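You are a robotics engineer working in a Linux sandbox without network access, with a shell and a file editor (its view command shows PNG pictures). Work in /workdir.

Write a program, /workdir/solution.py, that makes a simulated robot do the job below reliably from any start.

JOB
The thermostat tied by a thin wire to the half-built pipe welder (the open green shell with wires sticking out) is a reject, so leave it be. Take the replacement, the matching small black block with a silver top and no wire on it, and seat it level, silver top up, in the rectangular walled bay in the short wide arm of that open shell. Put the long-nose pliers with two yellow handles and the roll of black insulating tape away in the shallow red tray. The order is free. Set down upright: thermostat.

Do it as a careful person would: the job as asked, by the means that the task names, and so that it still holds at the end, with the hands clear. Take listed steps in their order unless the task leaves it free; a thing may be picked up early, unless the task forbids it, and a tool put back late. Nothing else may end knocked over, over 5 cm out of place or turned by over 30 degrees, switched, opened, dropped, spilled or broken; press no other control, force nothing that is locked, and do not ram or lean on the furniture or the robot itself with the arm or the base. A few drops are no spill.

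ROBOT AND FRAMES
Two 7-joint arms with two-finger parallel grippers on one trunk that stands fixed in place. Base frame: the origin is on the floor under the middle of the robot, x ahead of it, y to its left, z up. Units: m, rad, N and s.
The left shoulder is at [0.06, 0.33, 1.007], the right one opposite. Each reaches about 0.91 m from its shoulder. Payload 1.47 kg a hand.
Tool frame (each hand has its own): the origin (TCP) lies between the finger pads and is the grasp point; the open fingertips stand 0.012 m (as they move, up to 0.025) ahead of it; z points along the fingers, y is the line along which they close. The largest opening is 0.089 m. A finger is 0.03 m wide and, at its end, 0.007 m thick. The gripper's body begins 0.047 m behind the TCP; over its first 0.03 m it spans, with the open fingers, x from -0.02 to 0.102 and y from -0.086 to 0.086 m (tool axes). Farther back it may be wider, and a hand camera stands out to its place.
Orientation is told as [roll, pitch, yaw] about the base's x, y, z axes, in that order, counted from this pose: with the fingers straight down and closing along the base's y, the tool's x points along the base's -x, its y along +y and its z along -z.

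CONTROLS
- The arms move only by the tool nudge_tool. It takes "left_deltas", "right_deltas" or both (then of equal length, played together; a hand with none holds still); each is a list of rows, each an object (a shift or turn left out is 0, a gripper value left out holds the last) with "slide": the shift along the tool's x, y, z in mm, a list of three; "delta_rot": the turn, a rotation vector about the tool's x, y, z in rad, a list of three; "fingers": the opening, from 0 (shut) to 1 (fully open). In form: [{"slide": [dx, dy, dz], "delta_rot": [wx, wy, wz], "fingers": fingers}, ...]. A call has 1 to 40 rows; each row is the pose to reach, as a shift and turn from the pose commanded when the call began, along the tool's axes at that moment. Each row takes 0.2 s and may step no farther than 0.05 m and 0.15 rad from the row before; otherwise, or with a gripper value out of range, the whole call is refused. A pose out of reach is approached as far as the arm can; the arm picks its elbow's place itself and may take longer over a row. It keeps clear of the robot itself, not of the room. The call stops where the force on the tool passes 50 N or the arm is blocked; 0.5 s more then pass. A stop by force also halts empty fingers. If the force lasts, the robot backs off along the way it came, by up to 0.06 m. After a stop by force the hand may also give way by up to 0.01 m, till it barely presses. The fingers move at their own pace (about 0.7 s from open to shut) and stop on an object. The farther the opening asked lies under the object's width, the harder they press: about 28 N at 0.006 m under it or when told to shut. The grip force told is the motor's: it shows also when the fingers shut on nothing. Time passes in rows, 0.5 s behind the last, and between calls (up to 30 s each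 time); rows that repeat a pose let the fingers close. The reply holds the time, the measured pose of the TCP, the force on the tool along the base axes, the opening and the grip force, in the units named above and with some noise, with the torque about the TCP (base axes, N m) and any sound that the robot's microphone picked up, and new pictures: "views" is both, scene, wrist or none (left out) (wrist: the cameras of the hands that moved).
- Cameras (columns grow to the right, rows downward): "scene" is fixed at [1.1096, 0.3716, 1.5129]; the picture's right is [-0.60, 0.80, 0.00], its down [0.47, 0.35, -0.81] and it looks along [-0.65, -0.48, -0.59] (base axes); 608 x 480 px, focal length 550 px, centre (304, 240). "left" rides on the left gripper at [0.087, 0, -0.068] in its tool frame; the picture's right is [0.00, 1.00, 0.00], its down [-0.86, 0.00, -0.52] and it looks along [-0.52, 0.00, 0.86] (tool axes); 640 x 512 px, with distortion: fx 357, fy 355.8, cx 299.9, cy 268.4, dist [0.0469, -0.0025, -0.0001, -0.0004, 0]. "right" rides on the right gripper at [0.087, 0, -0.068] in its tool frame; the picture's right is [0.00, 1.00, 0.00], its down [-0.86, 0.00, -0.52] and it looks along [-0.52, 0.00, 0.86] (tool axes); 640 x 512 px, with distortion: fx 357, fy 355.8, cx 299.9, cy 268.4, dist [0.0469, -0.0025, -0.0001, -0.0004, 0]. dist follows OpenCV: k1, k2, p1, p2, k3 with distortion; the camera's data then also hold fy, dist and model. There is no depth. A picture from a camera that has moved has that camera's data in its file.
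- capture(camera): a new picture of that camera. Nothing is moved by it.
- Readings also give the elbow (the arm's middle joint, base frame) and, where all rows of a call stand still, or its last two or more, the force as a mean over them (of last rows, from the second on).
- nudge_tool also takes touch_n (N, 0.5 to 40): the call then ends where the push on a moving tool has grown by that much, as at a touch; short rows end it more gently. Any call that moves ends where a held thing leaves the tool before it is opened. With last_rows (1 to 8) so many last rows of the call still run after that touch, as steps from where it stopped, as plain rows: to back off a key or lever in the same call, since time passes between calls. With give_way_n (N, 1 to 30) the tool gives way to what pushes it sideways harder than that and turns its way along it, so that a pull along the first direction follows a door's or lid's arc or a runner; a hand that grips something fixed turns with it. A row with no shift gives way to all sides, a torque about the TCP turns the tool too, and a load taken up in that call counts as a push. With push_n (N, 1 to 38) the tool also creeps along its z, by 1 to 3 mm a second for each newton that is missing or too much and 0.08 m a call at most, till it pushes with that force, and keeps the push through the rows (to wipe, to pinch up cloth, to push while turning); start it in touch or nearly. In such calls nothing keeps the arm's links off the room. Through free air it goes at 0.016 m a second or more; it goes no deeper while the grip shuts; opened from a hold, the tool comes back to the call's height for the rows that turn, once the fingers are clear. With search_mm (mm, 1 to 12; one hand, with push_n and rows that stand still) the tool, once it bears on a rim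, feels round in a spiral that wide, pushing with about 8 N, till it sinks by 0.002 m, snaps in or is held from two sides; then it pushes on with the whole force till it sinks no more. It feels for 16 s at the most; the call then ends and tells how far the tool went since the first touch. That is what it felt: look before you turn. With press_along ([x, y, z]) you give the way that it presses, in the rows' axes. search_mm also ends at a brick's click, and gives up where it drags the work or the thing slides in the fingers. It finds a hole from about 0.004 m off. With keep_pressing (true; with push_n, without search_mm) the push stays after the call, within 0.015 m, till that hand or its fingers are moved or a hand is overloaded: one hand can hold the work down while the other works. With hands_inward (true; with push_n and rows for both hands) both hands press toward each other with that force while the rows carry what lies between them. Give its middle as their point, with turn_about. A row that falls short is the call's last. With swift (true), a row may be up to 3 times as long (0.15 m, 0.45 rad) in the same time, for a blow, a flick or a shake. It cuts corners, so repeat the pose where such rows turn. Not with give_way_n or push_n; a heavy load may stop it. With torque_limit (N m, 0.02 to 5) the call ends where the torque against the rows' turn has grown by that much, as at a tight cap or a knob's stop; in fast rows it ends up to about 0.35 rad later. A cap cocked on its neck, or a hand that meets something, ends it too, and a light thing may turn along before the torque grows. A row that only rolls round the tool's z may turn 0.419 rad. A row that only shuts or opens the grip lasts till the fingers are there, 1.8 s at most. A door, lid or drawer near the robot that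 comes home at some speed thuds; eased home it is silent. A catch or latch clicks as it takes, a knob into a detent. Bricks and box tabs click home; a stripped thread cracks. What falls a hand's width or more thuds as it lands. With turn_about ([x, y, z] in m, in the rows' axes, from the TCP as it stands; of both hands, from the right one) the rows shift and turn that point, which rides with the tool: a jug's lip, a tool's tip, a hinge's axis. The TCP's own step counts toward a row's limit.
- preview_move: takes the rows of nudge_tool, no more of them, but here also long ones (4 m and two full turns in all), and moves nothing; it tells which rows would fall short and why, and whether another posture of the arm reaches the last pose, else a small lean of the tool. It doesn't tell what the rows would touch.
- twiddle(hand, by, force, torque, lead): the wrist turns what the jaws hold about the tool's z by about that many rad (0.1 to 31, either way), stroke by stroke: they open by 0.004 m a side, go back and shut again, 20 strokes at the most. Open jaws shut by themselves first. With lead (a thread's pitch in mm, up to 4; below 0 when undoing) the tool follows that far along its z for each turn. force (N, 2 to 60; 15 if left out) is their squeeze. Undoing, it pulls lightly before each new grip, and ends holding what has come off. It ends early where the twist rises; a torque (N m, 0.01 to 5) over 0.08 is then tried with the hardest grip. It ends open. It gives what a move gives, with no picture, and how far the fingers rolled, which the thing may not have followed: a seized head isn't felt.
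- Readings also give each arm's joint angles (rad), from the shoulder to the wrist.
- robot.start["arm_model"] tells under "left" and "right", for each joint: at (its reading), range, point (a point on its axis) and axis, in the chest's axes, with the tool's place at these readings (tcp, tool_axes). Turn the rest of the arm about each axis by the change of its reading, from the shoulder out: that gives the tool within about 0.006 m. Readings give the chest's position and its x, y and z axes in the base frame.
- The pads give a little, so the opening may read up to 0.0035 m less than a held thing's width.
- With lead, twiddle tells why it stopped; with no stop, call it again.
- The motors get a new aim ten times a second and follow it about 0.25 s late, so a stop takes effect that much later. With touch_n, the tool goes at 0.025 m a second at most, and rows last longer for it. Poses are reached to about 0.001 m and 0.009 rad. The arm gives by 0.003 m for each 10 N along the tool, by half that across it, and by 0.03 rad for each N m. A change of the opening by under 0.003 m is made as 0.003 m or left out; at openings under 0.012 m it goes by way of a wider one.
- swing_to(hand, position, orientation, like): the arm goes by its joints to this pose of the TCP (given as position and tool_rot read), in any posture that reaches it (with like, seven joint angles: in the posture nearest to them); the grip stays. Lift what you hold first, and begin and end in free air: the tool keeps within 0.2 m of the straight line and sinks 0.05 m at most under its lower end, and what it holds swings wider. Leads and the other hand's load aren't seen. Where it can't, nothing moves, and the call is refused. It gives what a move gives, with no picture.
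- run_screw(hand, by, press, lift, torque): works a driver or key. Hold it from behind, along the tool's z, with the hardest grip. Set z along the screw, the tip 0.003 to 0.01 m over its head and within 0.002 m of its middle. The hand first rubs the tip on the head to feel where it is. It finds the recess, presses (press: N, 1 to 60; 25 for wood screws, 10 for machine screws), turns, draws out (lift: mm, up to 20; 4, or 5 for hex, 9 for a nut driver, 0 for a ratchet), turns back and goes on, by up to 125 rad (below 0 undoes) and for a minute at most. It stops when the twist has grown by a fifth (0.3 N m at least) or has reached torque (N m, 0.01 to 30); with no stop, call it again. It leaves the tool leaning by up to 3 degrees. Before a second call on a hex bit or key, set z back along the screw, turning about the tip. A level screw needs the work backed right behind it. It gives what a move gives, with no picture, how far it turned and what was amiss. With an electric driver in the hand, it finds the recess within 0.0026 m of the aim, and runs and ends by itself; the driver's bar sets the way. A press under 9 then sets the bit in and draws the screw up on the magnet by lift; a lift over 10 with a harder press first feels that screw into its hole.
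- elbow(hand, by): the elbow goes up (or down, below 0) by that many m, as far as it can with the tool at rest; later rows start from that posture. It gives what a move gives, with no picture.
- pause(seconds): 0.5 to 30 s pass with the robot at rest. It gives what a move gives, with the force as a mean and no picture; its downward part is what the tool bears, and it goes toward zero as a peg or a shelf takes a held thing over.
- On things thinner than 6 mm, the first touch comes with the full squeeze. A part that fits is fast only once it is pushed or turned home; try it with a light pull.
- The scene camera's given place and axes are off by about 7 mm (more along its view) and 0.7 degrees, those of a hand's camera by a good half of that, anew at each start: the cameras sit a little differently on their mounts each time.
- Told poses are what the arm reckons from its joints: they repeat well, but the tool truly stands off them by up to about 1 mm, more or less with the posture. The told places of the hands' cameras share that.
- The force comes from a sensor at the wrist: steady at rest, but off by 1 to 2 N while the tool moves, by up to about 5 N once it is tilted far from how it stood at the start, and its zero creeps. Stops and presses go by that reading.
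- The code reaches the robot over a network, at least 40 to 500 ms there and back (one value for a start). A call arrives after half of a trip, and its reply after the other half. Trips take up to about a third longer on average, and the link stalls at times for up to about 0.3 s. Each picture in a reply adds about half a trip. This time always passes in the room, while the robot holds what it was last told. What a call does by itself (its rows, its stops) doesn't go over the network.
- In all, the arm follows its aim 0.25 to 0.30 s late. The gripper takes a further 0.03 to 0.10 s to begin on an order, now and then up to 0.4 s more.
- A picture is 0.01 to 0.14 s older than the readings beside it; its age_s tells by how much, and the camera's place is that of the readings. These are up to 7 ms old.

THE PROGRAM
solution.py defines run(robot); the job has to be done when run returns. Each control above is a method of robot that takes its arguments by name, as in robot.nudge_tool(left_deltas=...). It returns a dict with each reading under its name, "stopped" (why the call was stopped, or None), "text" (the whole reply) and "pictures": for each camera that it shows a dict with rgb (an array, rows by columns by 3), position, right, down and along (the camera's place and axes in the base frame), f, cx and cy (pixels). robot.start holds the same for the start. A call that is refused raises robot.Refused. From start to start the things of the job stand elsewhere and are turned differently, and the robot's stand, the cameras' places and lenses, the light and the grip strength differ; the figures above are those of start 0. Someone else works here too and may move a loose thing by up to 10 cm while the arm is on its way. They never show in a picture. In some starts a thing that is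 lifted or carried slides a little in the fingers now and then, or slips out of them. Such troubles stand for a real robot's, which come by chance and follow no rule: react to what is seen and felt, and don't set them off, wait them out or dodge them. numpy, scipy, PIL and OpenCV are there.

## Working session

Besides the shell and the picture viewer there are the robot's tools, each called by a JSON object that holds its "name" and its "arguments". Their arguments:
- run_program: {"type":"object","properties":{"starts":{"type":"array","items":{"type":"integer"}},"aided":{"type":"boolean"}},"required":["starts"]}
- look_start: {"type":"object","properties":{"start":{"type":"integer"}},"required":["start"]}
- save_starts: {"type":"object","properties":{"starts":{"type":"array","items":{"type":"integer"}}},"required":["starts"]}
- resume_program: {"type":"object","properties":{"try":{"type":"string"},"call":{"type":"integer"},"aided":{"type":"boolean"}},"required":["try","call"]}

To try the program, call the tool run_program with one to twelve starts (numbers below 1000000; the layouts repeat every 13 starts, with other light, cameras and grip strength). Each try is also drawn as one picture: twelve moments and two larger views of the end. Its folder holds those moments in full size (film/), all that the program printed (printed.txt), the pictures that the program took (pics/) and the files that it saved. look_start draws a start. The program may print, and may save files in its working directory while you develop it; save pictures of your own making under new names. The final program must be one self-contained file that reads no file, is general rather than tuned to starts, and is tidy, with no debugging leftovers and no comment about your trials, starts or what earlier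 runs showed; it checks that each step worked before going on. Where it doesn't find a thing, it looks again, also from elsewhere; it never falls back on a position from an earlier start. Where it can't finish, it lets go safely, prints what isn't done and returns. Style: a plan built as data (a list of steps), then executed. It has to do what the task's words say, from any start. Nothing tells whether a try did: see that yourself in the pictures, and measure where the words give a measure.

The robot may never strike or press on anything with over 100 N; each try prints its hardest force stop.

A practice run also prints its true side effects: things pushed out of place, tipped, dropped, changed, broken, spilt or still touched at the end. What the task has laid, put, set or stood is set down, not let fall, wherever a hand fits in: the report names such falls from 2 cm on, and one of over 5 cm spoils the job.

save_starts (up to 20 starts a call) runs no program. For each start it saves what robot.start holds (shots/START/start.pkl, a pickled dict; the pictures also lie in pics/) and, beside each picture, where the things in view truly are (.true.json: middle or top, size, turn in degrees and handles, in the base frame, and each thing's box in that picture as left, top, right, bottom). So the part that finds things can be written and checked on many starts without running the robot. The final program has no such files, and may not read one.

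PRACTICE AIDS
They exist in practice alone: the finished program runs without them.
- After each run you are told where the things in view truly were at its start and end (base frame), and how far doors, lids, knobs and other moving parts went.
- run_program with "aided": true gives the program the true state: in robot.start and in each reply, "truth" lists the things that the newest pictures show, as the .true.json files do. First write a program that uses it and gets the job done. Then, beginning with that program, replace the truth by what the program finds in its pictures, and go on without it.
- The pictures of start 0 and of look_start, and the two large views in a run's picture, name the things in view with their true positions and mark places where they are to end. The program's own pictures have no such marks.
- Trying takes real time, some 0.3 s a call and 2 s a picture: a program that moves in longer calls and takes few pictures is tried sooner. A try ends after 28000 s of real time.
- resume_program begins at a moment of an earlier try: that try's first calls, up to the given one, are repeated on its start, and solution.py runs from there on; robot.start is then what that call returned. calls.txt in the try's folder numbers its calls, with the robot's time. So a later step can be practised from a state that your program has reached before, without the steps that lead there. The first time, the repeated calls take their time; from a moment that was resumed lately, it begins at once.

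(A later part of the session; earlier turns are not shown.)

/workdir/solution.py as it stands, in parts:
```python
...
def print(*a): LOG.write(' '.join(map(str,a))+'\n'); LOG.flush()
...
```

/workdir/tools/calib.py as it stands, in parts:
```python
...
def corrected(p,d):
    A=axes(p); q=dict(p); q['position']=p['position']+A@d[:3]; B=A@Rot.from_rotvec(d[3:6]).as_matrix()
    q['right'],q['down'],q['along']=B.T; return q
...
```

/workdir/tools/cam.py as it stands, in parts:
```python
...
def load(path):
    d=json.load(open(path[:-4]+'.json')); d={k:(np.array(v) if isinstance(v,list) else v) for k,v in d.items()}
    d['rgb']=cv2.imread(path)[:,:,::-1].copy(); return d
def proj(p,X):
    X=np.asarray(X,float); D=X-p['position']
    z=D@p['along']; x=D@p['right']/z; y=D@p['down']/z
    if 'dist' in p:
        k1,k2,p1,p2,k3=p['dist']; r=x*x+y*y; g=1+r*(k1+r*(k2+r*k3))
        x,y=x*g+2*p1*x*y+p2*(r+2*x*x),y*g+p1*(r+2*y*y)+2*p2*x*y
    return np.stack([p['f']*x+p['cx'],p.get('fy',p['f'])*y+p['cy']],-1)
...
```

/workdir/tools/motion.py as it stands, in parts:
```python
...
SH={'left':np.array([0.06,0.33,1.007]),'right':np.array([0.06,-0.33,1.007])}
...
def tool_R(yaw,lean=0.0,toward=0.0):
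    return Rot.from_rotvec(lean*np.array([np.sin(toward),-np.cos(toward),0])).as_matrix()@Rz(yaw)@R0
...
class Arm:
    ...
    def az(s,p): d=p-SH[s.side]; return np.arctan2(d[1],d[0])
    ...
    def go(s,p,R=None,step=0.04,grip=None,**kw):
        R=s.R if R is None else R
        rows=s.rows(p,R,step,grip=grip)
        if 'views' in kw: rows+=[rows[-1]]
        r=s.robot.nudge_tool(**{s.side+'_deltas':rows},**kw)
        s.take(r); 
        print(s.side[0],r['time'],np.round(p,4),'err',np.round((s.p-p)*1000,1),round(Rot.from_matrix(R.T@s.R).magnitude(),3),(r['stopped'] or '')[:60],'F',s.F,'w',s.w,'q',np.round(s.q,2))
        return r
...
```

View /workdir/view/a.png

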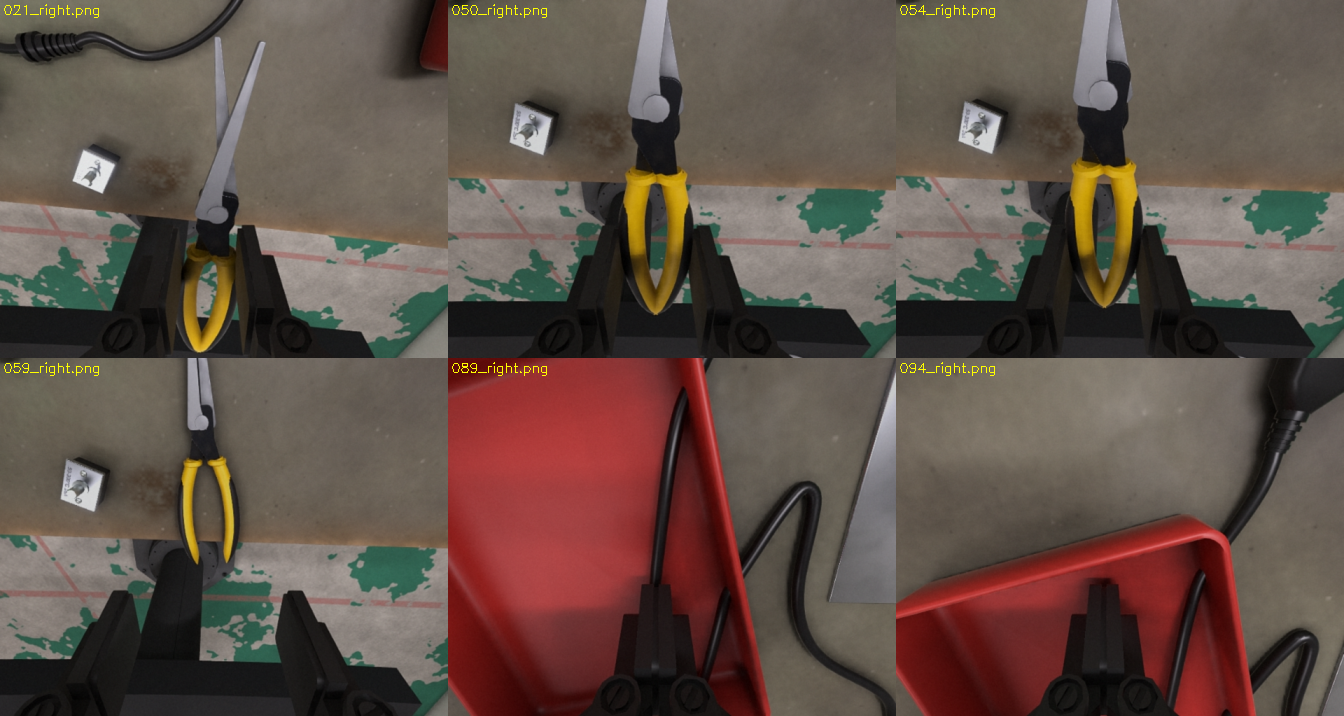

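```bash
cd /workdir; python3 - <<'E'
import sys; sys.path.insert(0,'tools')
from cam import *; from mont import mont
def tip(w): return -0.030+np.sqrt(0.055**2-(w/2-0.009)**2)
ims=[]
d=np.load('view/d0r.npy')
from calib import corrected
for f,w in (('002',0.0888),('013',0.0528)):
    p=load(f'runs/003_start0/pics/{f}_right.png')
    a=np.radians(31.2)
    q=dict(p); q.update(position=np.array([0.087,0,-0.068]),right=np.array([0,1.,0]),down=np.array([-np.cos(a),0,-np.sin(a)]),along=np.array([-np.sin(a),0,np.cos(a)]))
    q=corrected(q,d)
    im=(255*(p['rgb'][:,:,::-1]/255)**0.55).astype(np.uint8)
    sc=2.6; im=cv2.resize(im,None,fx=sc,fy=sc,interpolation=cv2.INTER_CUBIC)
    t=tip(w)
    for s in (1,-1):
        for X in ([.015,0,0],[-.015,0,0],[.015,.007,0],[-.015,0,-.04],[.015,.007,-.008],[.015,.0125,-.008],[.015,.0125,-.03],[.015,0,-.03]):
            u=(proj(q,[X[0],s*(w/2+X[1]),t+X[2]])+.5)*sc-.5
            cv2.circle(im,(int(u[0]),int(u[1])),3,(0,0,255),-1)
    ims.append(im[int(320*sc):])
cv2.imwrite('view/a.png',np.vstack(ims))
print(p['position'],p['along'],p['down'])
E
```

```text
[ 0.5491 -0.2137  0.919 ] [ 0.0018 -0.5173 -0.8558] [ 0.0023 -0.8558  0.5174]
```

View /workdir/view/a.png

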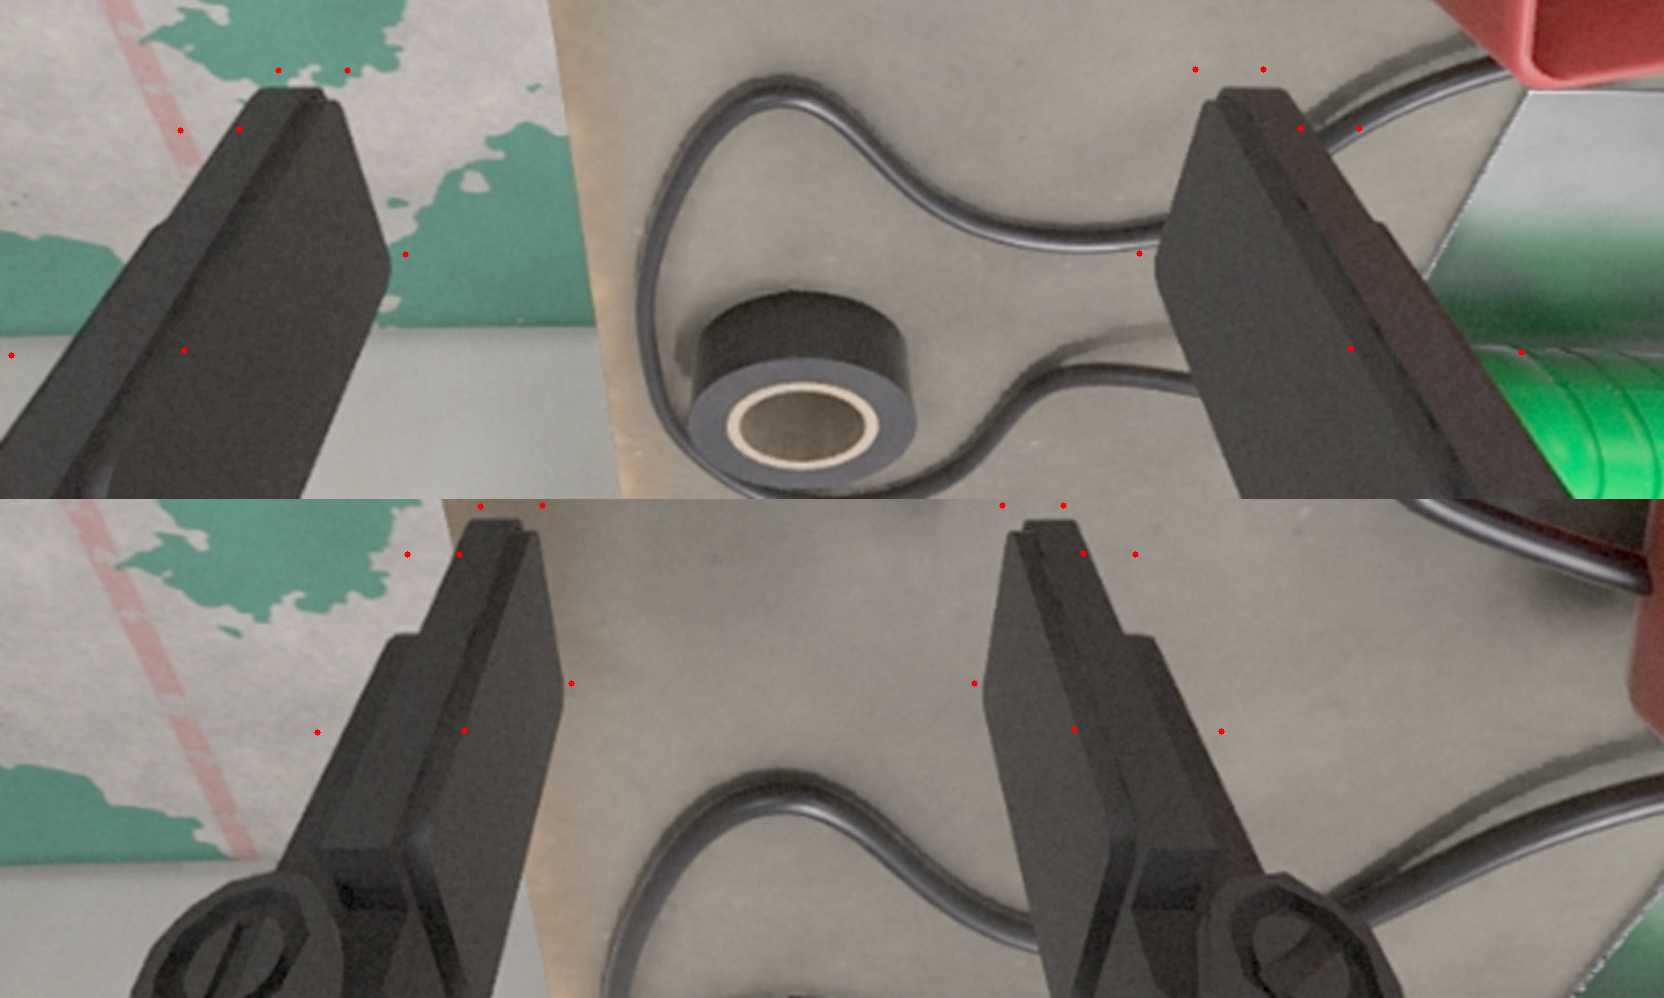

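```bash
cd /workdir; cat > solution.py <<'E'
import sys; sys.path.insert(0,'/workdir/tools')
import numpy as np, pickle, json
exec(open('/workdir/tools/motion.py').read())
LOG=open('log.txt','w')
def print(*a): LOG.write(' '.join(map(str,a))+'\n'); LOG.flush()
def stretch(side,p,R):
    d=SH[side]-(p-0.247*R[:,2]); ax=d@R[:,2]
    return np.hypot(ax,np.sqrt(d@d-ax*ax)-0.076)
def run(robot):
    T={t['name']:t for t in robot.start['truth']}
    L=Arm(robot,'left'); A=Arm(robot,'right')
    D=[]
    def keep(tag,r):
        for t in r['truth']: T[t['name']]=t
        D.append((tag,{k:v for k,v in r.items() if k!='text'}))
    keep('start',robot.start)
    def look(H,tag,target,dist,dh=0.0,leans=(0.26,0.4,0.55,0.7,0.85),**k):
        target=np.array(target); h=H.az(target)+dh*H.sg
        for t in leans:
            R=tool_R(h+np.pi,t,h); a=np.radians(17)
            p=target-R@(np.array([0.087,0,-0.068])+dist*np.array([-np.sin(a),0,np.cos(a)]))
            if stretch(H.side,p,R)<0.63: break
        else: return
        keep(tag,H.go(p,R,views='wrist',**k))
    look(A,'surveyR',[0.72,-0.28,0.8],0.42,leans=(0.45,0.55),grip=0.4)
    look(L,'surveyL',[0.66,0.10,0.8],0.42,leans=(0.45,0.55),grip=0.4)
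    A.go([0.40,-0.45,1.08],tool_R(-3.0))
    bay=np.array(T['thermostat bay of the half-built welder']['top']); th=np.array(T['spare thermostat']['centre'])
    look(L,'shell',bay+[0,0,0.015],0.2,-0.6)
    keep('shell_hover',L.go(bay+[0,0,0.10],tool_R(np.radians(107)),views='wrist'))
    look(L,'reject',bay+[0.095,0.05,0.015],0.18)
    look(L,'thermostat',th,0.18,-0.5)
    keep('thermostat_hover',L.go(th+[0,0,0.06],tool_R(np.radians(T['spare thermostat']['yaw']%180+(0 if T['spare thermostat']['yaw']%180>45 else 180))),views='wrist',grip=0.5))
    L.go(th+[-0.03,0.03,0.15]);L.go([0.40,0.45,1.08],tool_R(3.0))
    look(A,'pliers',T['long-nose pliers']['centre'],0.24,-0.4,grip=0.7)
    look(A,'tray',T['thermostat tray']['centre'],0.27)
    look(A,'tape',T['insulating tape']['centre'],0.22,grip=0.9)
    pickle.dump((T,D),open('data.pkl','wb'))
E
```

```text
(no output)
```

{"name": "run_program", "arguments": {"starts": [1,2,3,4,5,6,7,8,9,10,11,12], "aided": true}}

```text
start 1: the program ran to its end; ended at 37 s after 13 calls; force stops 0; side effects: none; picture: runs/006_start1/film.png
truly, at the start (base frame, m): spare thermostat middle [0.586, -0.013, 0.815], turned 55.0 degrees; thermostat bay of the half-built welder top [0.582, 0.229, 0.802], turned -73.0 degrees; long-nose pliers middle [0.642, -0.078, 0.805], turned -178.0 degrees; thermostat tray middle [0.8, -0.188, 0.818], turned -1.0 degrees; insulating tape middle [0.721, -0.316, 0.813], turned 125.0 degrees; long-nose pliers moving arm middle [0.615, -0.1, 0.805], turned to 0.0 degrees (shut 0.0, open -14.0); cord brown core middle [0.611, 0.207, 0.822]; short red lamp lead middle [0.615, 0.247, 0.826]; half-built pipe welder middle [0.589, 0.222, 0.82], turned -73.0 degrees; short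 lead sleeve middle [0.619, 0.255, 0.829], turned -23.0 degrees; rubber band middle [0.591, 0.295, 0.822]; finished welder flex middle [0.703, -0.347, 0.806]; long red lamp lead middle [0.652, 0.216, 0.825]; cord blue core middle [0.659, 0.197, 0.823]; bubble wrap middle [0.588, 0.322, 0.82], its own corners [[0.592, 0.369, 0.817], [0.612, 0.295, 0.827], [0.63, 0.283, 0.826], [0.6, 0.365, 0.809]], 44% lying open; splice sleeve middle [0.668, 0.213, 0.827], turned -23.0 degrees
truly, at the end (base frame, m): spare thermostat middle [0.586, -0.013, 0.815], turned 55.0 degrees; thermostat bay of the half-built welder top [0.582, 0.229, 0.802], turned -73.0 degrees; long-nose pliers middle [0.642, -0.078, 0.805], turned -178.0 degrees; thermostat tray middle [0.8, -0.188, 0.818], turned -1.0 degrees; insulating tape middle [0.721, -0.316, 0.813], turned 125.0 degrees; finished welder flex middle [0.703, -0.347, 0.806]; long-nose pliers moving arm middle [0.615, -0.1, 0.805], turned to 0.0 degrees (shut 0.0, open -14.0); finished pipe welder middle [0.896, -0.39, 0.823], turned 180.0 degrees; steel test plate middle [0.91, -0.398, 0.801], turned -90.0 degrees; finished welder plug middle [0.933, -0.259, 0.809], turned 176.0 degrees; bubble wrap middle [0.594, 0.496, 0.813], its own corners [[0.598, 0.451, 0.819], [0.562, 0.519, 0.822], [0.555, 0.514, 0.808], [0.592, 0.451, 0.808]], 39% lying open; wrapped heating plate middle [0.595, 0.504, 0.811], turned 118.0 degrees; taped sheet of dot stickers middle [0.537, 0.41, 0.768], its own corners [[0.527, 0.43, 0.748], [0.527, 0.39, 0.748], [0.548, 0.39, 0.788], [0.548, 0.43, 0.788]], 53% lying open; bubble wrap middle [0.588, 0.322, 0.82], its own corners [[0.592, 0.369, 0.817], [0.612, 0.295, 0.827], [0.63, 0.283, 0.826], [0.6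, 0.365, 0.809]], 44% lying open; half-built welder flex middle [0.791, -0.021, 0.804]; steel stand foot middle [0.622, 0.423, 0.809], turned -63.0 degrees
truly, parts that move: long-nose pliers moving arm turns from 0 (shut) to -14 (open) degrees: 0 at the start, 0 to 0 on the way, 0 at the end

start 2: the program ran to its end; ended at 36 s after 13 calls; force stops 0; side effects: none; picture: runs/006_start2/film.png
truly, at the start (base frame, m): spare thermostat middle [0.532, 0.051, 0.815], turned -93.0 degrees; thermostat bay of the half-built welder top [0.532, 0.229, 0.802], turned -73.0 degrees; long-nose pliers middle [0.621, -0.081, 0.805], turned 179.0 degrees; thermostat tray middle [0.72, -0.214, 0.816], turned -20.0 degrees; insulating tape middle [0.569, -0.4, 0.809], turned -118.0 degrees; cord brown core middle [0.561, 0.207, 0.822]; cord blue core middle [0.609, 0.197, 0.823]; cord grommet middle [0.616, 0.106, 0.808], turned -76.0 degrees; long red lamp lead middle [0.602, 0.216, 0.825]; short red lamp lead middle [0.565, 0.247, 0.826]; black lamp link middle [0.555, 0.231, 0.813]; short lead sleeve middle [0.569, 0.255, 0.829], turned -23.0 degrees; splice sleeve middle [0.618, 0.213, 0.827], turned -23.0 degrees; half-built pipe welder middle [0.539, 0.222, 0.82], turned -73.0 degrees; wide sleeve middle [0.637, 0.128, 0.801], turned -137.0 degrees; wide sleeve middle [0.649, 0.149, 0.801], turned -14.0 degrees
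truly, at the end (base frame, m): spare thermostat middle [0.532, 0.051, 0.815], turned -93.0 degrees; thermostat bay of the half-built welder top [0.532, 0.229, 0.802], turned -73.0 degrees; long-nose pliers middle [0.621, -0.081, 0.805], turned 179.0 degrees; thermostat tray middle [0.72, -0.214, 0.816], turned -20.0 degrees; insulating tape middle [0.569, -0.4, 0.809], turned -118.0 degrees; finished welder flex middle [0.658, -0.348, 0.806]; bubble wrap middle [0.544, 0.497, 0.813], its own corners [[0.548, 0.451, 0.819], [0.512, 0.519, 0.822], [0.505, 0.514, 0.808], [0.542, 0.451, 0.808]], 39% lying open; wrapped heating plate middle [0.545, 0.504, 0.811], turned 118.0 degrees; bubble wrap middle [0.538, 0.322, 0.82], its own corners [[0.542, 0.369, 0.817], [0.562, 0.295, 0.827], [0.58, 0.283, 0.826], [0.55, 0.365, 0.809]], 44% lying open; steel stand foot middle [0.572, 0.423, 0.809], turned -63.0 degrees; taped sheet of dot stickers middle [0.487, 0.41, 0.768], its own corners [[0.477, 0.43, 0.748], [0.477, 0.39, 0.748], [0.498, 0.39, 0.788], [0.498, 0.43, 0.788]], 53% lying open; rubber band middle [0.541, 0.295, 0.822]; long-nose pliers moving arm middle [0.593, -0.102, 0.805], turned to 0.0 degrees (shut 0.0, open -14.0); flat heat sink middle [0.6, 0.535, 0.808], turned 45.0 degrees; flat heat sink middle [0.618, 0.458, 0.808], turned 36.0 degrees; half-built pipe welder middle [0.539, 0.222, 0.82], turned -73.0 degrees
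truly, parts that move: long-nose pliers moving arm turns from 0 (shut) to -14 (open) degrees: 0 at the start, 0 to 0 on the way, 0 at the end; finished welder dial turns from 0 (shut) to 240 (open) degrees: 0 at the start, 0 to 0 on the way, 0 at the end

start 3: the program ran to its end; ended at 38 s after 13 calls; force stops 0; side effects: none; picture: runs/006_start3/film.png
truly, at the start (base frame, m): spare thermostat middle [0.609, -0.002, 0.815], turned 71.0 degrees; thermostat bay of the half-built welder top [0.582, 0.229, 0.802], turned -73.0 degrees; long-nose pliers middle [0.642, -0.078, 0.805], turned -178.0 degrees; thermostat tray middle [0.768, -0.172, 0.817], turned -91.0 degrees; insulating tape middle [0.629, -0.291, 0.809], turned 126.0 degrees; long-nose pliers moving arm middle [0.615, -0.1, 0.805], turned to 0.0 degrees (shut 0.0, open -14.0); cord brown core middle [0.611, 0.207, 0.822]; finished welder flex middle [0.705, -0.346, 0.805]; short red lamp lead middle [0.615, 0.247, 0.826]; short lead sleeve middle [0.619, 0.255, 0.829], turned -23.0 degrees; half-built pipe welder middle [0.589, 0.222, 0.82], turned -73.0 degrees; rubber band middle [0.591, 0.295, 0.822]; long red lamp lead middle [0.652, 0.216, 0.825]; cord blue core middle [0.659, 0.197, 0.823]; bubble wrap middle [0.588, 0.322, 0.82], its own corners [[0.592, 0.369, 0.817], [0.612, 0.295, 0.827], [0.63, 0.283, 0.826], [0.6, 0.365, 0.809]], 44% lying open; splice sleeve middle [0.668, 0.213, 0.827], turned -23.0 degrees
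truly, at the end (base frame, m): spare thermostat middle [0.609, -0.002, 0.815], turned 71.0 degrees; thermostat bay of the half-built welder top [0.582, 0.229, 0.802], turned -73.0 degrees; long-nose pliers middle [0.642, -0.078, 0.805], turned -178.0 degrees; thermostat tray middle [0.768, -0.172, 0.817], turned -91.0 degrees; insulating tape middle [0.629, -0.291, 0.809], turned 126.0 degrees; finished welder flex middle [0.705, -0.346, 0.805]; long-nose pliers moving arm middle [0.615, -0.1, 0.805], turned to 0.0 degrees (shut 0.0, open -14.0); bubble wrap middle [0.594, 0.496, 0.813], its own corners [[0.598, 0.451, 0.819], [0.562, 0.519, 0.822], [0.555, 0.514, 0.808], [0.592, 0.451, 0.808]], 39% lying open; wrapped heating plate middle [0.595, 0.504, 0.811], turned 118.0 degrees; bubble wrap middle [0.588, 0.322, 0.82], its own corners [[0.592, 0.369, 0.817], [0.612, 0.295, 0.827], [0.63, 0.283, 0.826], [0.6, 0.365, 0.809]], 44% lying open; steel stand foot middle [0.622, 0.423, 0.809], turned -63.0 degrees; rubber band middle [0.591, 0.295, 0.822]; finished welder dial middle [0.916, -0.387, 0.853], turned to 0.0 degrees (shut 0.0, open 240.0); finished welder plug middle [0.917, -0.305, 0.808], turned -15.0 degrees; finished pipe welder middle [0.896, -0.39, 0.823], turned 180.0 degrees; half-built welder flex middle [0.791, -0.021, 0.804]
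truly, parts that move: long-nose pliers moving arm turns from 0 (shut) to -14 (open) degrees: 0 at the start, 0 to 0 on the way, 0 at the end; finished welder dial turns from 0 (shut) to 240 (open) degrees: 0 at the start, 0 to 0 on the way, 0 at the end; meter mode key slides from 0 (shut) to 2 (open) mm: -0 at the start, -0 to -0 on the way, -0 at the end

start 4: the program ran to its end; ended at 39 s after 13 calls; force stops 0; side effects: none; picture: runs/006_start4/film.png
truly, at the start (base frame, m): spare thermostat middle [0.66, 0.03, 0.815], turned 73.0 degrees; thermostat bay of the half-built welder top [0.632, 0.279, 0.802], turned -73.0 degrees; long-nose pliers middle [0.692, -0.028, 0.805], turned -178.0 degrees; thermostat tray middle [0.818, -0.122, 0.817], turned -91.0 degrees; insulating tape middle [0.676, -0.203, 0.809], turned -59.0 degrees; cord brown core middle [0.661, 0.257, 0.822]; half-built pipe welder middle [0.639, 0.272, 0.82], turned -73.0 degrees; short red lamp lead middle [0.665, 0.297, 0.826]; rubber band middle [0.641, 0.345, 0.822]; short lead sleeve middle [0.669, 0.305, 0.829], turned -23.0 degrees; long-nose pliers moving arm middle [0.665, -0.05, 0.805], turned to 0.0 degrees (shut 0.0, open -14.0); bubble wrap middle [0.638, 0.372, 0.82], its own corners [[0.642, 0.419, 0.817], [0.662, 0.345, 0.827], [0.68, 0.333, 0.826], [0.65, 0.415, 0.809]], 44% lying open; long red lamp lead middle [0.702, 0.266, 0.825]; cord blue core middle [0.709, 0.247, 0.823]; taped sheet of dot stickers middle [0.582, 0.355, 0.754], its own corners [[0.568, 0.39, 0.72], [0.568, 0.32, 0.72], [0.598, 0.32, 0.788], [0.598, 0.39, 0.788]], 46% lying open; splice sleeve middle [0.718, 0.263, 0.827], turned -23.0 degrees
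truly, at the end (base frame, m): spare thermostat middle [0.66, 0.03, 0.815], turned 73.0 degrees; thermostat bay of the half-built welder top [0.632, 0.279, 0.802], turned -73.0 degrees; long-nose pliers middle [0.692, -0.028, 0.805], turned -178.0 degrees; thermostat tray middle [0.818, -0.122, 0.817], turned -91.0 degrees; insulating tape middle [0.676, -0.203, 0.809], turned -59.0 degrees; finished welder flex middle [0.755, -0.296, 0.805]; long-nose pliers moving arm middle [0.665, -0.05, 0.805], turned to 0.0 degrees (shut 0.0, open -14.0); half-built welder flex middle [0.841, 0.029, 0.804]; bubble wrap middle [0.638, 0.372, 0.82], its own corners [[0.642, 0.419, 0.817], [0.662, 0.345, 0.827], [0.68, 0.333, 0.826], [0.65, 0.415, 0.809]], 44% lying open; wide sleeve middle [0.806, 0.066, 0.801], turned -60.0 degrees; rubber band middle [0.641, 0.345, 0.822]; finished welder plug middle [0.967, -0.255, 0.808], turned -15.0 degrees; wide sleeve middle [0.824, 0.077, 0.801], turned -40.0 degrees; steel stand foot middle [0.672, 0.473, 0.809], turned -63.0 degrees; cord grommet middle [0.716, 0.156, 0.808], turned -76.0 degrees; half-built pipe welder middle [0.639, 0.272, 0.82], turned -73.0 degrees
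truly, parts that move: long-nose pliers moving arm turns from 0 (shut) to -14 (open) degrees: 0 at the start, 0 to 0 on the way, 0 at the end

start 5: the program ran to its end; ended at 40 s after 13 calls; force stops 0; side effects: none; picture: runs/006_start5/film.png
truly, at the start (base frame, m): spare thermostat middle [0.547, -0.008, 0.815], turned -51.0 degrees; thermostat bay of the half-built welder top [0.532, 0.229, 0.802], turned -73.0 degrees; long-nose pliers middle [0.592, -0.078, 0.805], turned -178.0 degrees; thermostat tray middle [0.718, -0.172, 0.817], turned -91.0 degrees; insulating tape middle [0.563, -0.238, 0.809], turned -92.0 degrees; long-nose pliers moving arm middle [0.565, -0.1, 0.805], turned to 0.0 degrees (shut 0.0, open -14.0); cord brown core middle [0.561, 0.207, 0.822]; finished welder flex middle [0.655, -0.346, 0.805]; short red lamp lead middle [0.565, 0.247, 0.826]; short lead sleeve middle [0.569, 0.255, 0.829], turned -23.0 degrees; half-built pipe welder middle [0.539, 0.222, 0.82], turned -73.0 degrees; rubber band middle [0.541, 0.295, 0.822]; long red lamp lead middle [0.602, 0.216, 0.825]; cord blue core middle [0.609, 0.197, 0.823]; splice sleeve middle [0.618, 0.213, 0.827], turned -23.0 degrees; bubble wrap middle [0.538, 0.322, 0.82], its own corners [[0.542, 0.369, 0.817], [0.562, 0.295, 0.827], [0.58, 0.283, 0.826], [0.55, 0.365, 0.809]], 44% lying open
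truly, at the end (base frame, m): spare thermostat middle [0.547, -0.008, 0.815], turned -51.0 degrees; thermostat bay of the half-built welder top [0.532, 0.229, 0.802], turned -73.0 degrees; long-nose pliers middle [0.592, -0.078, 0.805], turned -178.0 degrees; thermostat tray middle [0.718, -0.172, 0.817], turned -91.0 degrees; insulating tape middle [0.563, -0.238, 0.809], turned -92.0 degrees; long-nose pliers moving arm middle [0.565, -0.1, 0.805], turned to 0.0 degrees (shut 0.0, open -14.0); finished welder flex middle [0.655, -0.346, 0.805]; bubble wrap middle [0.538, 0.322, 0.82], its own corners [[0.542, 0.369, 0.817], [0.562, 0.295, 0.827], [0.58, 0.283, 0.826], [0.55, 0.365, 0.809]], 44% lying open; rubber band middle [0.541, 0.295, 0.822]; half-built welder flex middle [0.741, -0.021, 0.804]; half-built pipe welder middle [0.539, 0.222, 0.82], turned -73.0 degrees; solder wire middle [0.644, 0.425, 0.82]; wide sleeve middle [0.706, 0.016, 0.801], turned -60.0 degrees; short lead sleeve middle [0.569, 0.255, 0.829], turned -23.0 degrees; short red lamp lead middle [0.565, 0.247, 0.826]; cord grommet middle [0.616, 0.106, 0.808], turned -76.0 degrees
truly, parts that move: long-nose pliers moving arm turns from 0 (shut) to -14 (open) degrees: 0 at the start, 0 to 0 on the way, 0 at the end; finished welder dial turns from 0 (shut) to 240 (open) degrees: 0 at the start, 0 to 0 on the way, 0 at the end

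start 6: the program ran to its end; ended at 38 s after 13 calls; force stops 0; side effects: none; picture: runs/006_start6/film.png
truly, at the start (base frame, m): spare thermostat middle [0.521, 0.041, 0.815], turned 55.0 degrees; thermostat bay of the half-built welder top [0.532, 0.229, 0.802], turned -73.0 degrees; long-nose pliers middle [0.592, -0.078, 0.805], turned -178.0 degrees; thermostat tray middle [0.763, -0.188, 0.819], turned 2.0 degrees; insulating tape middle [0.541, -0.158, 0.809], turned 4.0 degrees; cord brown core middle [0.561, 0.207, 0.822]; short red lamp lead middle [0.565, 0.247, 0.826]; short lead sleeve middle [0.569, 0.255, 0.829], turned -23.0 degrees; black lamp link middle [0.555, 0.231, 0.813]; half-built pipe welder middle [0.539, 0.222, 0.82], turned -73.0 degrees; rubber band middle [0.541, 0.295, 0.822]; long red lamp lead middle [0.602, 0.216, 0.825]; bubble wrap middle [0.538, 0.322, 0.82], its own corners [[0.542, 0.369, 0.817], [0.562, 0.295, 0.827], [0.58, 0.283, 0.826], [0.55, 0.365, 0.809]], 44% lying open; cord blue core middle [0.609, 0.197, 0.823]; splice sleeve middle [0.618, 0.213, 0.827], turned -23.0 degrees; thermostat capillary middle [0.603, 0.263, 0.823]
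truly, at the end (base frame, m): spare thermostat middle [0.521, 0.041, 0.815], turned 55.0 degrees; thermostat bay of the half-built welder top [0.532, 0.229, 0.802], turned -73.0 degrees; long-nose pliers middle [0.592, -0.078, 0.805], turned -178.0 degrees; thermostat tray middle [0.763, -0.188, 0.819], turned 2.0 degrees; insulating tape middle [0.541, -0.158, 0.809], turned 4.0 degrees; long-nose pliers moving arm middle [0.565, -0.1, 0.805], turned to 0.0 degrees (shut 0.0, open -14.0); finished welder flex middle [0.65, -0.351, 0.806]; bubble wrap middle [0.544, 0.497, 0.813], its own corners [[0.548, 0.451, 0.819], [0.512, 0.519, 0.822], [0.505, 0.514, 0.808], [0.542, 0.451, 0.808]], 39% lying open; bubble wrap middle [0.538, 0.322, 0.82], its own corners [[0.542, 0.369, 0.817], [0.562, 0.295, 0.827], [0.58, 0.283, 0.826], [0.55, 0.365, 0.809]], 44% lying open; cord grommet middle [0.616, 0.106, 0.808], turned -76.0 degrees; steel stand foot middle [0.572, 0.423, 0.809], turned -63.0 degrees; wide sleeve middle [0.706, 0.016, 0.801], turned -60.0 degrees; taped sheet of dot stickers middle [0.487, 0.41, 0.768], its own corners [[0.477, 0.43, 0.748], [0.477, 0.39, 0.748], [0.498, 0.39, 0.788], [0.498, 0.43, 0.788]], 53% lying open; half-built welder flex middle [0.741, -0.021, 0.804]; rubber band middle [0.541, 0.295, 0.822]; wide sleeve middle [0.724, 0.027, 0.801], turned -40.0 degrees
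truly, parts that move: long-nose pliers moving arm turns from 0 (shut) to -14 (open) degrees: 0 at the start, 0 to 0 on the way, 0 at the end

start 7: the program ran to its end; ended at 37 s after 13 calls; force stops 0; side effects: none; picture: runs/006_start7/film.png
truly, at the start (base frame, m): spare thermostat middle [0.633, -0.05, 0.815], turned 75.0 degrees; thermostat bay of the half-built welder top [0.582, 0.179, 0.802], turned -73.0 degrees; long-nose pliers middle [0.731, -0.138, 0.805], turned -4.0 degrees; thermostat tray middle [0.768, -0.224, 0.817], turned -92.0 degrees; insulating tape middle [0.602, -0.255, 0.809], turned -144.0 degrees; cord brown core middle [0.611, 0.157, 0.822]; finished welder flex middle [0.705, -0.397, 0.805]; short red lamp lead middle [0.614, 0.197, 0.826]; half-built pipe welder middle [0.589, 0.172, 0.82], turned -73.0 degrees; short lead sleeve middle [0.619, 0.205, 0.829], turned -23.0 degrees; rubber band middle [0.591, 0.245, 0.822]; bubble wrap middle [0.588, 0.272, 0.82], its own corners [[0.592, 0.319, 0.817], [0.612, 0.245, 0.827], [0.63, 0.233, 0.826], [0.6, 0.315, 0.809]], 44% lying open; long red lamp lead middle [0.652, 0.166, 0.825]; cord blue core middle [0.659, 0.147, 0.823]; splice sleeve middle [0.668, 0.163, 0.827], turned -23.0 degrees; thermostat capillary middle [0.653, 0.213, 0.823]
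truly, at the end (base frame, m): spare thermostat middle [0.633, -0.05, 0.815], turned 75.0 degrees; thermostat bay of the half-built welder top [0.582, 0.179, 0.802], turned -73.0 degrees; long-nose pliers middle [0.731, -0.138, 0.805], turned -4.0 degrees; thermostat tray middle [0.768, -0.224, 0.817], turned -92.0 degrees; insulating tape middle [0.602, -0.255, 0.809], turned -144.0 degrees; finished welder flex middle [0.705, -0.397, 0.805]; long-nose pliers moving arm middle [0.76, -0.119, 0.805], turned to 0.0 degrees (shut 0.0, open -14.0); half-built welder flex middle [0.791, -0.071, 0.804]; wide sleeve middle [0.756, -0.034, 0.801], turned -60.0 degrees; cord grommet middle [0.666, 0.056, 0.808], turned -76.0 degrees; wide sleeve middle [0.774, -0.023, 0.801], turned -40.0 degrees; steel stand foot middle [0.622, 0.373, 0.809], turned -63.0 degrees; bubble wrap middle [0.588, 0.272, 0.82], its own corners [[0.592, 0.319, 0.817], [0.612, 0.245, 0.827], [0.63, 0.233, 0.826], [0.6, 0.315, 0.809]], 44% lying open; wide sleeve middle [0.784, -0.012, 0.801], turned 4.0 degrees; wide sleeve middle [0.808, -0.034, 0.801], turned 9.0 degrees; wide sleeve middle [0.783, -0.002, 0.802], turned 8.0 degrees
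truly, parts that move: long-nose pliers moving arm turns from 0 (shut) to -14 (open) degrees: 0 at the start, 0 to 0 on the way, 0 at the end

start 8: the program ran to its end; ended at 37 s after 13 calls; force stops 0; side effects: none; picture: runs/006_start8/film.png
truly, at the start (base frame, m): spare thermostat middle [0.578, -0.063, 0.815], turned 166.0 degrees; thermostat bay of the half-built welder top [0.582, 0.179, 0.802], turned -73.0 degrees; long-nose pliers middle [0.642, -0.128, 0.805], turned -178.0 degrees; thermostat tray middle [0.779, -0.251, 0.819], turned -79.0 degrees; insulating tape middle [0.62, -0.349, 0.81], turned 102.0 degrees; cord brown core middle [0.611, 0.157, 0.822]; black lamp link middle [0.605, 0.181, 0.813]; short red lamp lead middle [0.614, 0.197, 0.826]; half-built pipe welder middle [0.589, 0.172, 0.82], turned -73.0 degrees; short lead sleeve middle [0.619, 0.205, 0.829], turned -23.0 degrees; rubber band middle [0.591, 0.245, 0.822]; bubble wrap middle [0.588, 0.272, 0.82], its own corners [[0.592, 0.319, 0.817], [0.612, 0.245, 0.827], [0.63, 0.233, 0.826], [0.6, 0.315, 0.809]], 44% lying open; long red lamp lead middle [0.652, 0.166, 0.825]; cord blue core middle [0.659, 0.147, 0.823]; splice sleeve middle [0.668, 0.163, 0.827], turned -23.0 degrees; taped sheet of dot stickers middle [0.532, 0.255, 0.754], its own corners [[0.518, 0.29, 0.72], [0.518, 0.22, 0.72], [0.548, 0.22, 0.788], [0.548, 0.29, 0.788]], 46% lying open
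truly, at the end (base frame, m): spare thermostat middle [0.603, 0.018, 0.815], turned 173.0 degrees; thermostat bay of the half-built welder top [0.582, 0.179, 0.802], turned -73.0 degrees; long-nose pliers middle [0.642, -0.128, 0.805], turned -178.0 degrees; thermostat tray middle [0.779, -0.251, 0.819], turned -79.0 degrees; insulating tape middle [0.62, -0.349, 0.81], turned 102.0 degrees; finished welder flex middle [0.709, -0.395, 0.807]; long-nose pliers moving arm middle [0.615, -0.15, 0.805], turned to 0.0 degrees (shut 0.0, open -14.0); rubber band middle [0.586, 0.471, 0.814]; bubble wrap middle [0.594, 0.446, 0.813], its own corners [[0.598, 0.401, 0.819], [0.562, 0.469, 0.822], [0.555, 0.464, 0.808], [0.592, 0.401, 0.808]], 39% lying open; wrapped heating plate middle [0.595, 0.454, 0.811], turned 118.0 degrees; steel stand foot middle [0.622, 0.373, 0.809], turned -63.0 degrees; bubble wrap middle [0.588, 0.272, 0.82], its own corners [[0.592, 0.319, 0.817], [0.612, 0.245, 0.827], [0.63, 0.233, 0.826], [0.6, 0.315, 0.809]], 44% lying open; flat heat sink middle [0.65, 0.485, 0.808], turned 45.0 degrees; finished welder dial middle [0.916, -0.437, 0.853], turned to 0.0 degrees (shut 0.0, open 240.0); rubber band middle [0.591, 0.245, 0.822]; finished pipe welder middle [0.896, -0.44, 0.823], turned 180.0 degrees
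truly, parts that move: long-nose pliers moving arm turns from 0 (shut) to -14 (open) degrees: 0 at the start, 0 to 0 on the way, 0 at the end; finished welder dial turns from 0 (shut) to 240 (open) degrees: 0 at the start, 0 to 0 on the way, 0 at the end

start 9: the program ran to its end; ended at 42 s after 13 calls; force stops 0; side effects: none; picture: runs/006_start9/film.png
truly, at the start (base frame, m): spare thermostat middle [0.58, -0.03, 0.815], turned -165.0 degrees; thermostat bay of the half-built welder top [0.582, 0.229, 0.802], turned -73.0 degrees; long-nose pliers middle [0.642, -0.078, 0.805], turned -178.0 degrees; thermostat tray middle [0.778, -0.219, 0.82], turned -14.0 degrees; insulating tape middle [0.599, -0.28, 0.809], turned 18.0 degrees; cord brown core middle [0.611, 0.207, 0.822]; black lamp link middle [0.605, 0.231, 0.813]; short red lamp lead middle [0.614, 0.248, 0.826]; half-built pipe welder middle [0.589, 0.222, 0.82], turned -73.0 degrees; short lead sleeve middle [0.619, 0.255, 0.829], turned -23.0 degrees; rubber band middle [0.591, 0.295, 0.822]; long red lamp lead middle [0.652, 0.216, 0.825]; bubble wrap middle [0.588, 0.322, 0.82], its own corners [[0.592, 0.369, 0.817], [0.612, 0.295, 0.827], [0.63, 0.283, 0.826], [0.6, 0.365, 0.809]], 44% lying open; cord blue core middle [0.659, 0.197, 0.823]; splice sleeve middle [0.668, 0.213, 0.827], turned -23.0 degrees; thermostat capillary middle [0.653, 0.263, 0.823]
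truly, at the end (base frame, m): spare thermostat middle [0.58, -0.03, 0.815], turned -165.0 degrees; thermostat bay of the half-built welder top [0.582, 0.229, 0.802], turned -73.0 degrees; long-nose pliers middle [0.642, -0.078, 0.805], turned -178.0 degrees; thermostat tray middle [0.778, -0.219, 0.82], turned -14.0 degrees; insulating tape middle [0.599, -0.28, 0.809], turned 18.0 degrees; finished welder flex middle [0.706, -0.349, 0.808]; long-nose pliers moving arm middle [0.615, -0.1, 0.805], turned to 0.0 degrees (shut 0.0, open -14.0); bubble wrap middle [0.594, 0.497, 0.813], its own corners [[0.598, 0.451, 0.819], [0.562, 0.519, 0.822], [0.555, 0.514, 0.808], [0.592, 0.451, 0.808]], 39% lying open; wrapped heating plate middle [0.595, 0.504, 0.811], turned 118.0 degrees; taped sheet of dot stickers middle [0.537, 0.411, 0.768], its own corners [[0.527, 0.431, 0.748], [0.527, 0.391, 0.748], [0.548, 0.391, 0.788], [0.548, 0.431, 0.788]], 53% lying open; bubble wrap middle [0.588, 0.322, 0.82], its own corners [[0.592, 0.369, 0.817], [0.612, 0.295, 0.827], [0.63, 0.283, 0.826], [0.6, 0.365, 0.809]], 44% lying open; steel stand foot middle [0.622, 0.423, 0.809], turned -63.0 degrees; half-built pipe welder middle [0.589, 0.222, 0.82], turned -73.0 degrees; flat heat sink middle [0.65, 0.536, 0.808], turned 45.0 degrees; taped sheet of dot stickers middle [0.532, 0.305, 0.754], its own corners [[0.518, 0.34, 0.72], [0.518, 0.27, 0.72], [0.548, 0.27, 0.788], [0.548, 0.34, 0.788]], 46% lying open; flat heat sink middle [0.668, 0.458, 0.808], turned 36.0 degrees
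truly, parts that move: long-nose pliers moving arm turns from 0 (shut) to -14 (open) degrees: 0 at the start, 0 to 0 on the way, 0 at the end

start 10: the program ran to its end; ended at 37 s after 13 calls; force stops 0; side effects: none; picture: runs/006_start10/film.png
truly, at the start (base frame, m): spare thermostat middle [0.657, 0.002, 0.815], turned -28.0 degrees; thermostat bay of the half-built welder top [0.632, 0.229, 0.802], turned -73.0 degrees; long-nose pliers middle [0.746, -0.066, 0.805], turned 174.0 degrees; thermostat tray middle [0.849, -0.18, 0.819], turned 104.0 degrees; insulating tape middle [0.63, -0.216, 0.809], turned 73.0 degrees; cord brown core middle [0.661, 0.207, 0.822]; half-built pipe welder middle [0.639, 0.222, 0.82], turned -73.0 degrees; short red lamp lead middle [0.665, 0.247, 0.826]; rubber band middle [0.641, 0.295, 0.822]; short lead sleeve middle [0.669, 0.255, 0.829], turned -23.0 degrees; bubble wrap middle [0.638, 0.322, 0.82], its own corners [[0.642, 0.369, 0.817], [0.662, 0.295, 0.827], [0.68, 0.283, 0.826], [0.65, 0.365, 0.809]], 44% lying open; long red lamp lead middle [0.702, 0.216, 0.825]; cord blue core middle [0.709, 0.197, 0.823]; taped sheet of dot stickers middle [0.582, 0.305, 0.754], its own corners [[0.568, 0.34, 0.72], [0.568, 0.27, 0.72], [0.598, 0.27, 0.788], [0.598, 0.34, 0.788]], 46% lying open; splice sleeve middle [0.718, 0.213, 0.827], turned -23.0 degrees
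truly, at the end (base frame, m): spare thermostat middle [0.657, 0.002, 0.815], turned -28.0 degrees; thermostat bay of the half-built welder top [0.632, 0.229, 0.802], turned -73.0 degrees; long-nose pliers middle [0.746, -0.066, 0.805], turned 174.0 degrees; thermostat tray middle [0.849, -0.18, 0.819], turned 104.0 degrees; insulating tape middle [0.63, -0.216, 0.809], turned 73.0 degrees; long-nose pliers moving arm middle [0.716, -0.084, 0.805], turned to 0.0 degrees (shut 0.0, open -14.0); finished welder flex middle [0.757, -0.345, 0.805]; rubber band middle [0.636, 0.521, 0.814]; wide sleeve middle [0.806, 0.016, 0.801], turned -60.0 degrees; half-built welder flex middle [0.841, -0.021, 0.804]; bubble wrap middle [0.644, 0.496, 0.813], its own corners [[0.648, 0.451, 0.819], [0.612, 0.519, 0.822], [0.605, 0.514, 0.808], [0.642, 0.451, 0.808]], 39% lying open; wrapped heating plate middle [0.645, 0.504, 0.811], turned 118.0 degrees; cord grommet middle [0.716, 0.106, 0.808], turned -76.0 degrees; bubble wrap middle [0.638, 0.322, 0.82], its own corners [[0.642, 0.369, 0.817], [0.662, 0.295, 0.827], [0.68, 0.283, 0.826], [0.65, 0.365, 0.809]], 44% lying open; wide sleeve middle [0.824, 0.027, 0.801], turned -40.0 degrees; rubber band middle [0.641, 0.295, 0.822]
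truly, parts that move: long-nose pliers moving arm turns from 0 (shut) to -14 (open) degrees: 0 at the start, 0 to 0 on the way, 0 at the end

start 11: the program ran to its end; ended at 44 s after 13 calls; force stops 0; side effects: none; picture: runs/006_start11/film.png
truly, at the start (base frame, m): spare thermostat middle [0.637, 0.009, 0.815], turned -112.0 degrees; thermostat bay of the half-built welder top [0.632, 0.229, 0.802], turned -73.0 degrees; long-nose pliers middle [0.738, -0.078, 0.805], turned -176.0 degrees; thermostat tray middle [0.819, -0.166, 0.817], turned -90.0 degrees; insulating tape middle [0.912, -0.502, 0.811], turned 15.0 degrees; cord brown core middle [0.661, 0.207, 0.822]; short red lamp lead middle [0.664, 0.248, 0.826]; half-built pipe welder middle [0.639, 0.222, 0.82], turned -73.0 degrees; short lead sleeve middle [0.669, 0.255, 0.829], turned -23.0 degrees; rubber band middle [0.641, 0.295, 0.822]
truly, at the end (base frame, m): spare thermostat middle [0.652, 0.087, 0.815], turned -104.0 degrees; thermostat bay of the half-built welder top [0.632, 0.229, 0.802], turned -73.0 degrees; long-nose pliers middle [0.738, -0.078, 0.805], turned -176.0 degrees; thermostat tray middle [0.819, -0.166, 0.817], turned -90.0 degrees; insulating tape middle [0.912, -0.502, 0.811], turned 15.0 degrees; finished welder dial middle [0.965, -0.387, 0.853], turned to 0.0 degrees (shut 0.0, open 240.0); finished pipe welder middle [0.945, -0.39, 0.823], turned -180.0 degrees; finished welder flex middle [0.757, -0.343, 0.805]; steel test plate middle [0.96, -0.397, 0.801], turned -90.0 degrees; finished welder plug middle [0.974, -0.29, 0.808], turned -11.0 degrees; bubble wrap middle [0.638, 0.322, 0.82], its own corners [[0.642,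 0.369, 0.817], [0.662, 0.295, 0.827], [0.68, 0.283, 0.826], [0.65, 0.365, 0.809]], 44% lying open; rubber band middle [0.641, 0.295, 0.822]; steel stand foot middle [0.672, 0.423, 0.809], turned -63.0 degrees; taped sheet of dot stickers middle [0.582, 0.305, 0.754], its own corners [[0.568, 0.34, 0.72], [0.568, 0.27, 0.72], [0.598, 0.27, 0.788], [0.598, 0.34, 0.788]], 46% lying open; half-built pipe welder middle [0.639, 0.222, 0.82], turned -73.0 degrees; wide sleeve middle [0.693, 0.394, 0.801], turned -33.0 degrees
truly, parts that move: long-nose pliers moving arm turns from 0 (shut) to -14 (open) degrees: 0 at the start, 0 to 0 on the way, 0 at the end; meter mode key slides from 0 (shut) to 2 (open) mm: -0 at the start, -0 to -0 on the way, -0 at the end; finished welder dial turns from 0 (shut) to 240 (open) degrees: 0 at the start, 0 to 0 on the way, 0 at the end

start 12: the program ran to its end; ended at 39 s after 13 calls; force stops 0; side effects: none; picture: runs/006_start12/film.png
truly, at the start (base frame, m): spare thermostat middle [0.627, -0.084, 0.815], turned 163.0 degrees; thermostat bay of the half-built welder top [0.632, 0.229, 0.802], turned -73.0 degrees; long-nose pliers middle [0.684, -0.035, 0.805], turned -176.0 degrees; thermostat tray middle [0.835, -0.197, 0.821], turned 20.0 degrees; insulating tape middle [0.651, -0.21, 0.809], turned 38.0 degrees; long-nose pliers moving arm middle [0.658, -0.058, 0.805], turned to 0.0 degrees (shut 0.0, open -14.0); cord brown core middle [0.667, 0.21, 0.823]
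truly, at the end (base frame, m): spare thermostat middle [0.627, -0.084, 0.815], turned 163.0 degrees; thermostat bay of the half-built welder top [0.632, 0.229, 0.802], turned -73.0 degrees; long-nose pliers middle [0.684, -0.035, 0.805], turned -176.0 degrees; thermostat tray middle [0.835, -0.197, 0.821], turned 20.0 degrees; insulating tape middle [0.651, -0.21, 0.809], turned 38.0 degrees; long-nose pliers moving arm middle [0.658, -0.058, 0.805], turned to 0.0 degrees (shut 0.0, open -14.0); finished welder flex middle [0.755, -0.344, 0.808]; half-built welder flex middle [0.84, -0.025, 0.804]; wide sleeve middle [0.806, 0.016, 0.801], turned -60.0 degrees; bubble wrap middle [0.644, 0.497, 0.813], its own corners [[0.648, 0.451, 0.819], [0.612, 0.519, 0.822], [0.605, 0.514, 0.808], [0.642, 0.451, 0.808]], 39% lying open; wide sleeve middle [0.824, 0.027, 0.801], turned -40.0 degrees; wrapped heating plate middle [0.645, 0.504, 0.811], turned 118.0 degrees; cord grommet middle [0.727, 0.117, 0.809], turned -76.0 degrees; bubble wrap middle [0.638, 0.322, 0.82], its own corners [[0.642, 0.369, 0.817], [0.662, 0.295, 0.827], [0.68, 0.283, 0.826], [0.65, 0.365, 0.809]], 44% lying open; wide sleeve middle [0.858, 0.017, 0.801], turned 9.0 degrees; rubber band middle [0.641, 0.295, 0.822]
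truly, parts that move: long-nose pliers moving arm turns from 0 (shut) to -14 (open) degrees: 0 at the start, 0 to 0 on the way, 0 at the end; finished welder dial turns from 0 (shut) to 240 (open) degrees: 0 at the start, 0 to 0 on the way, 0 at the end
```

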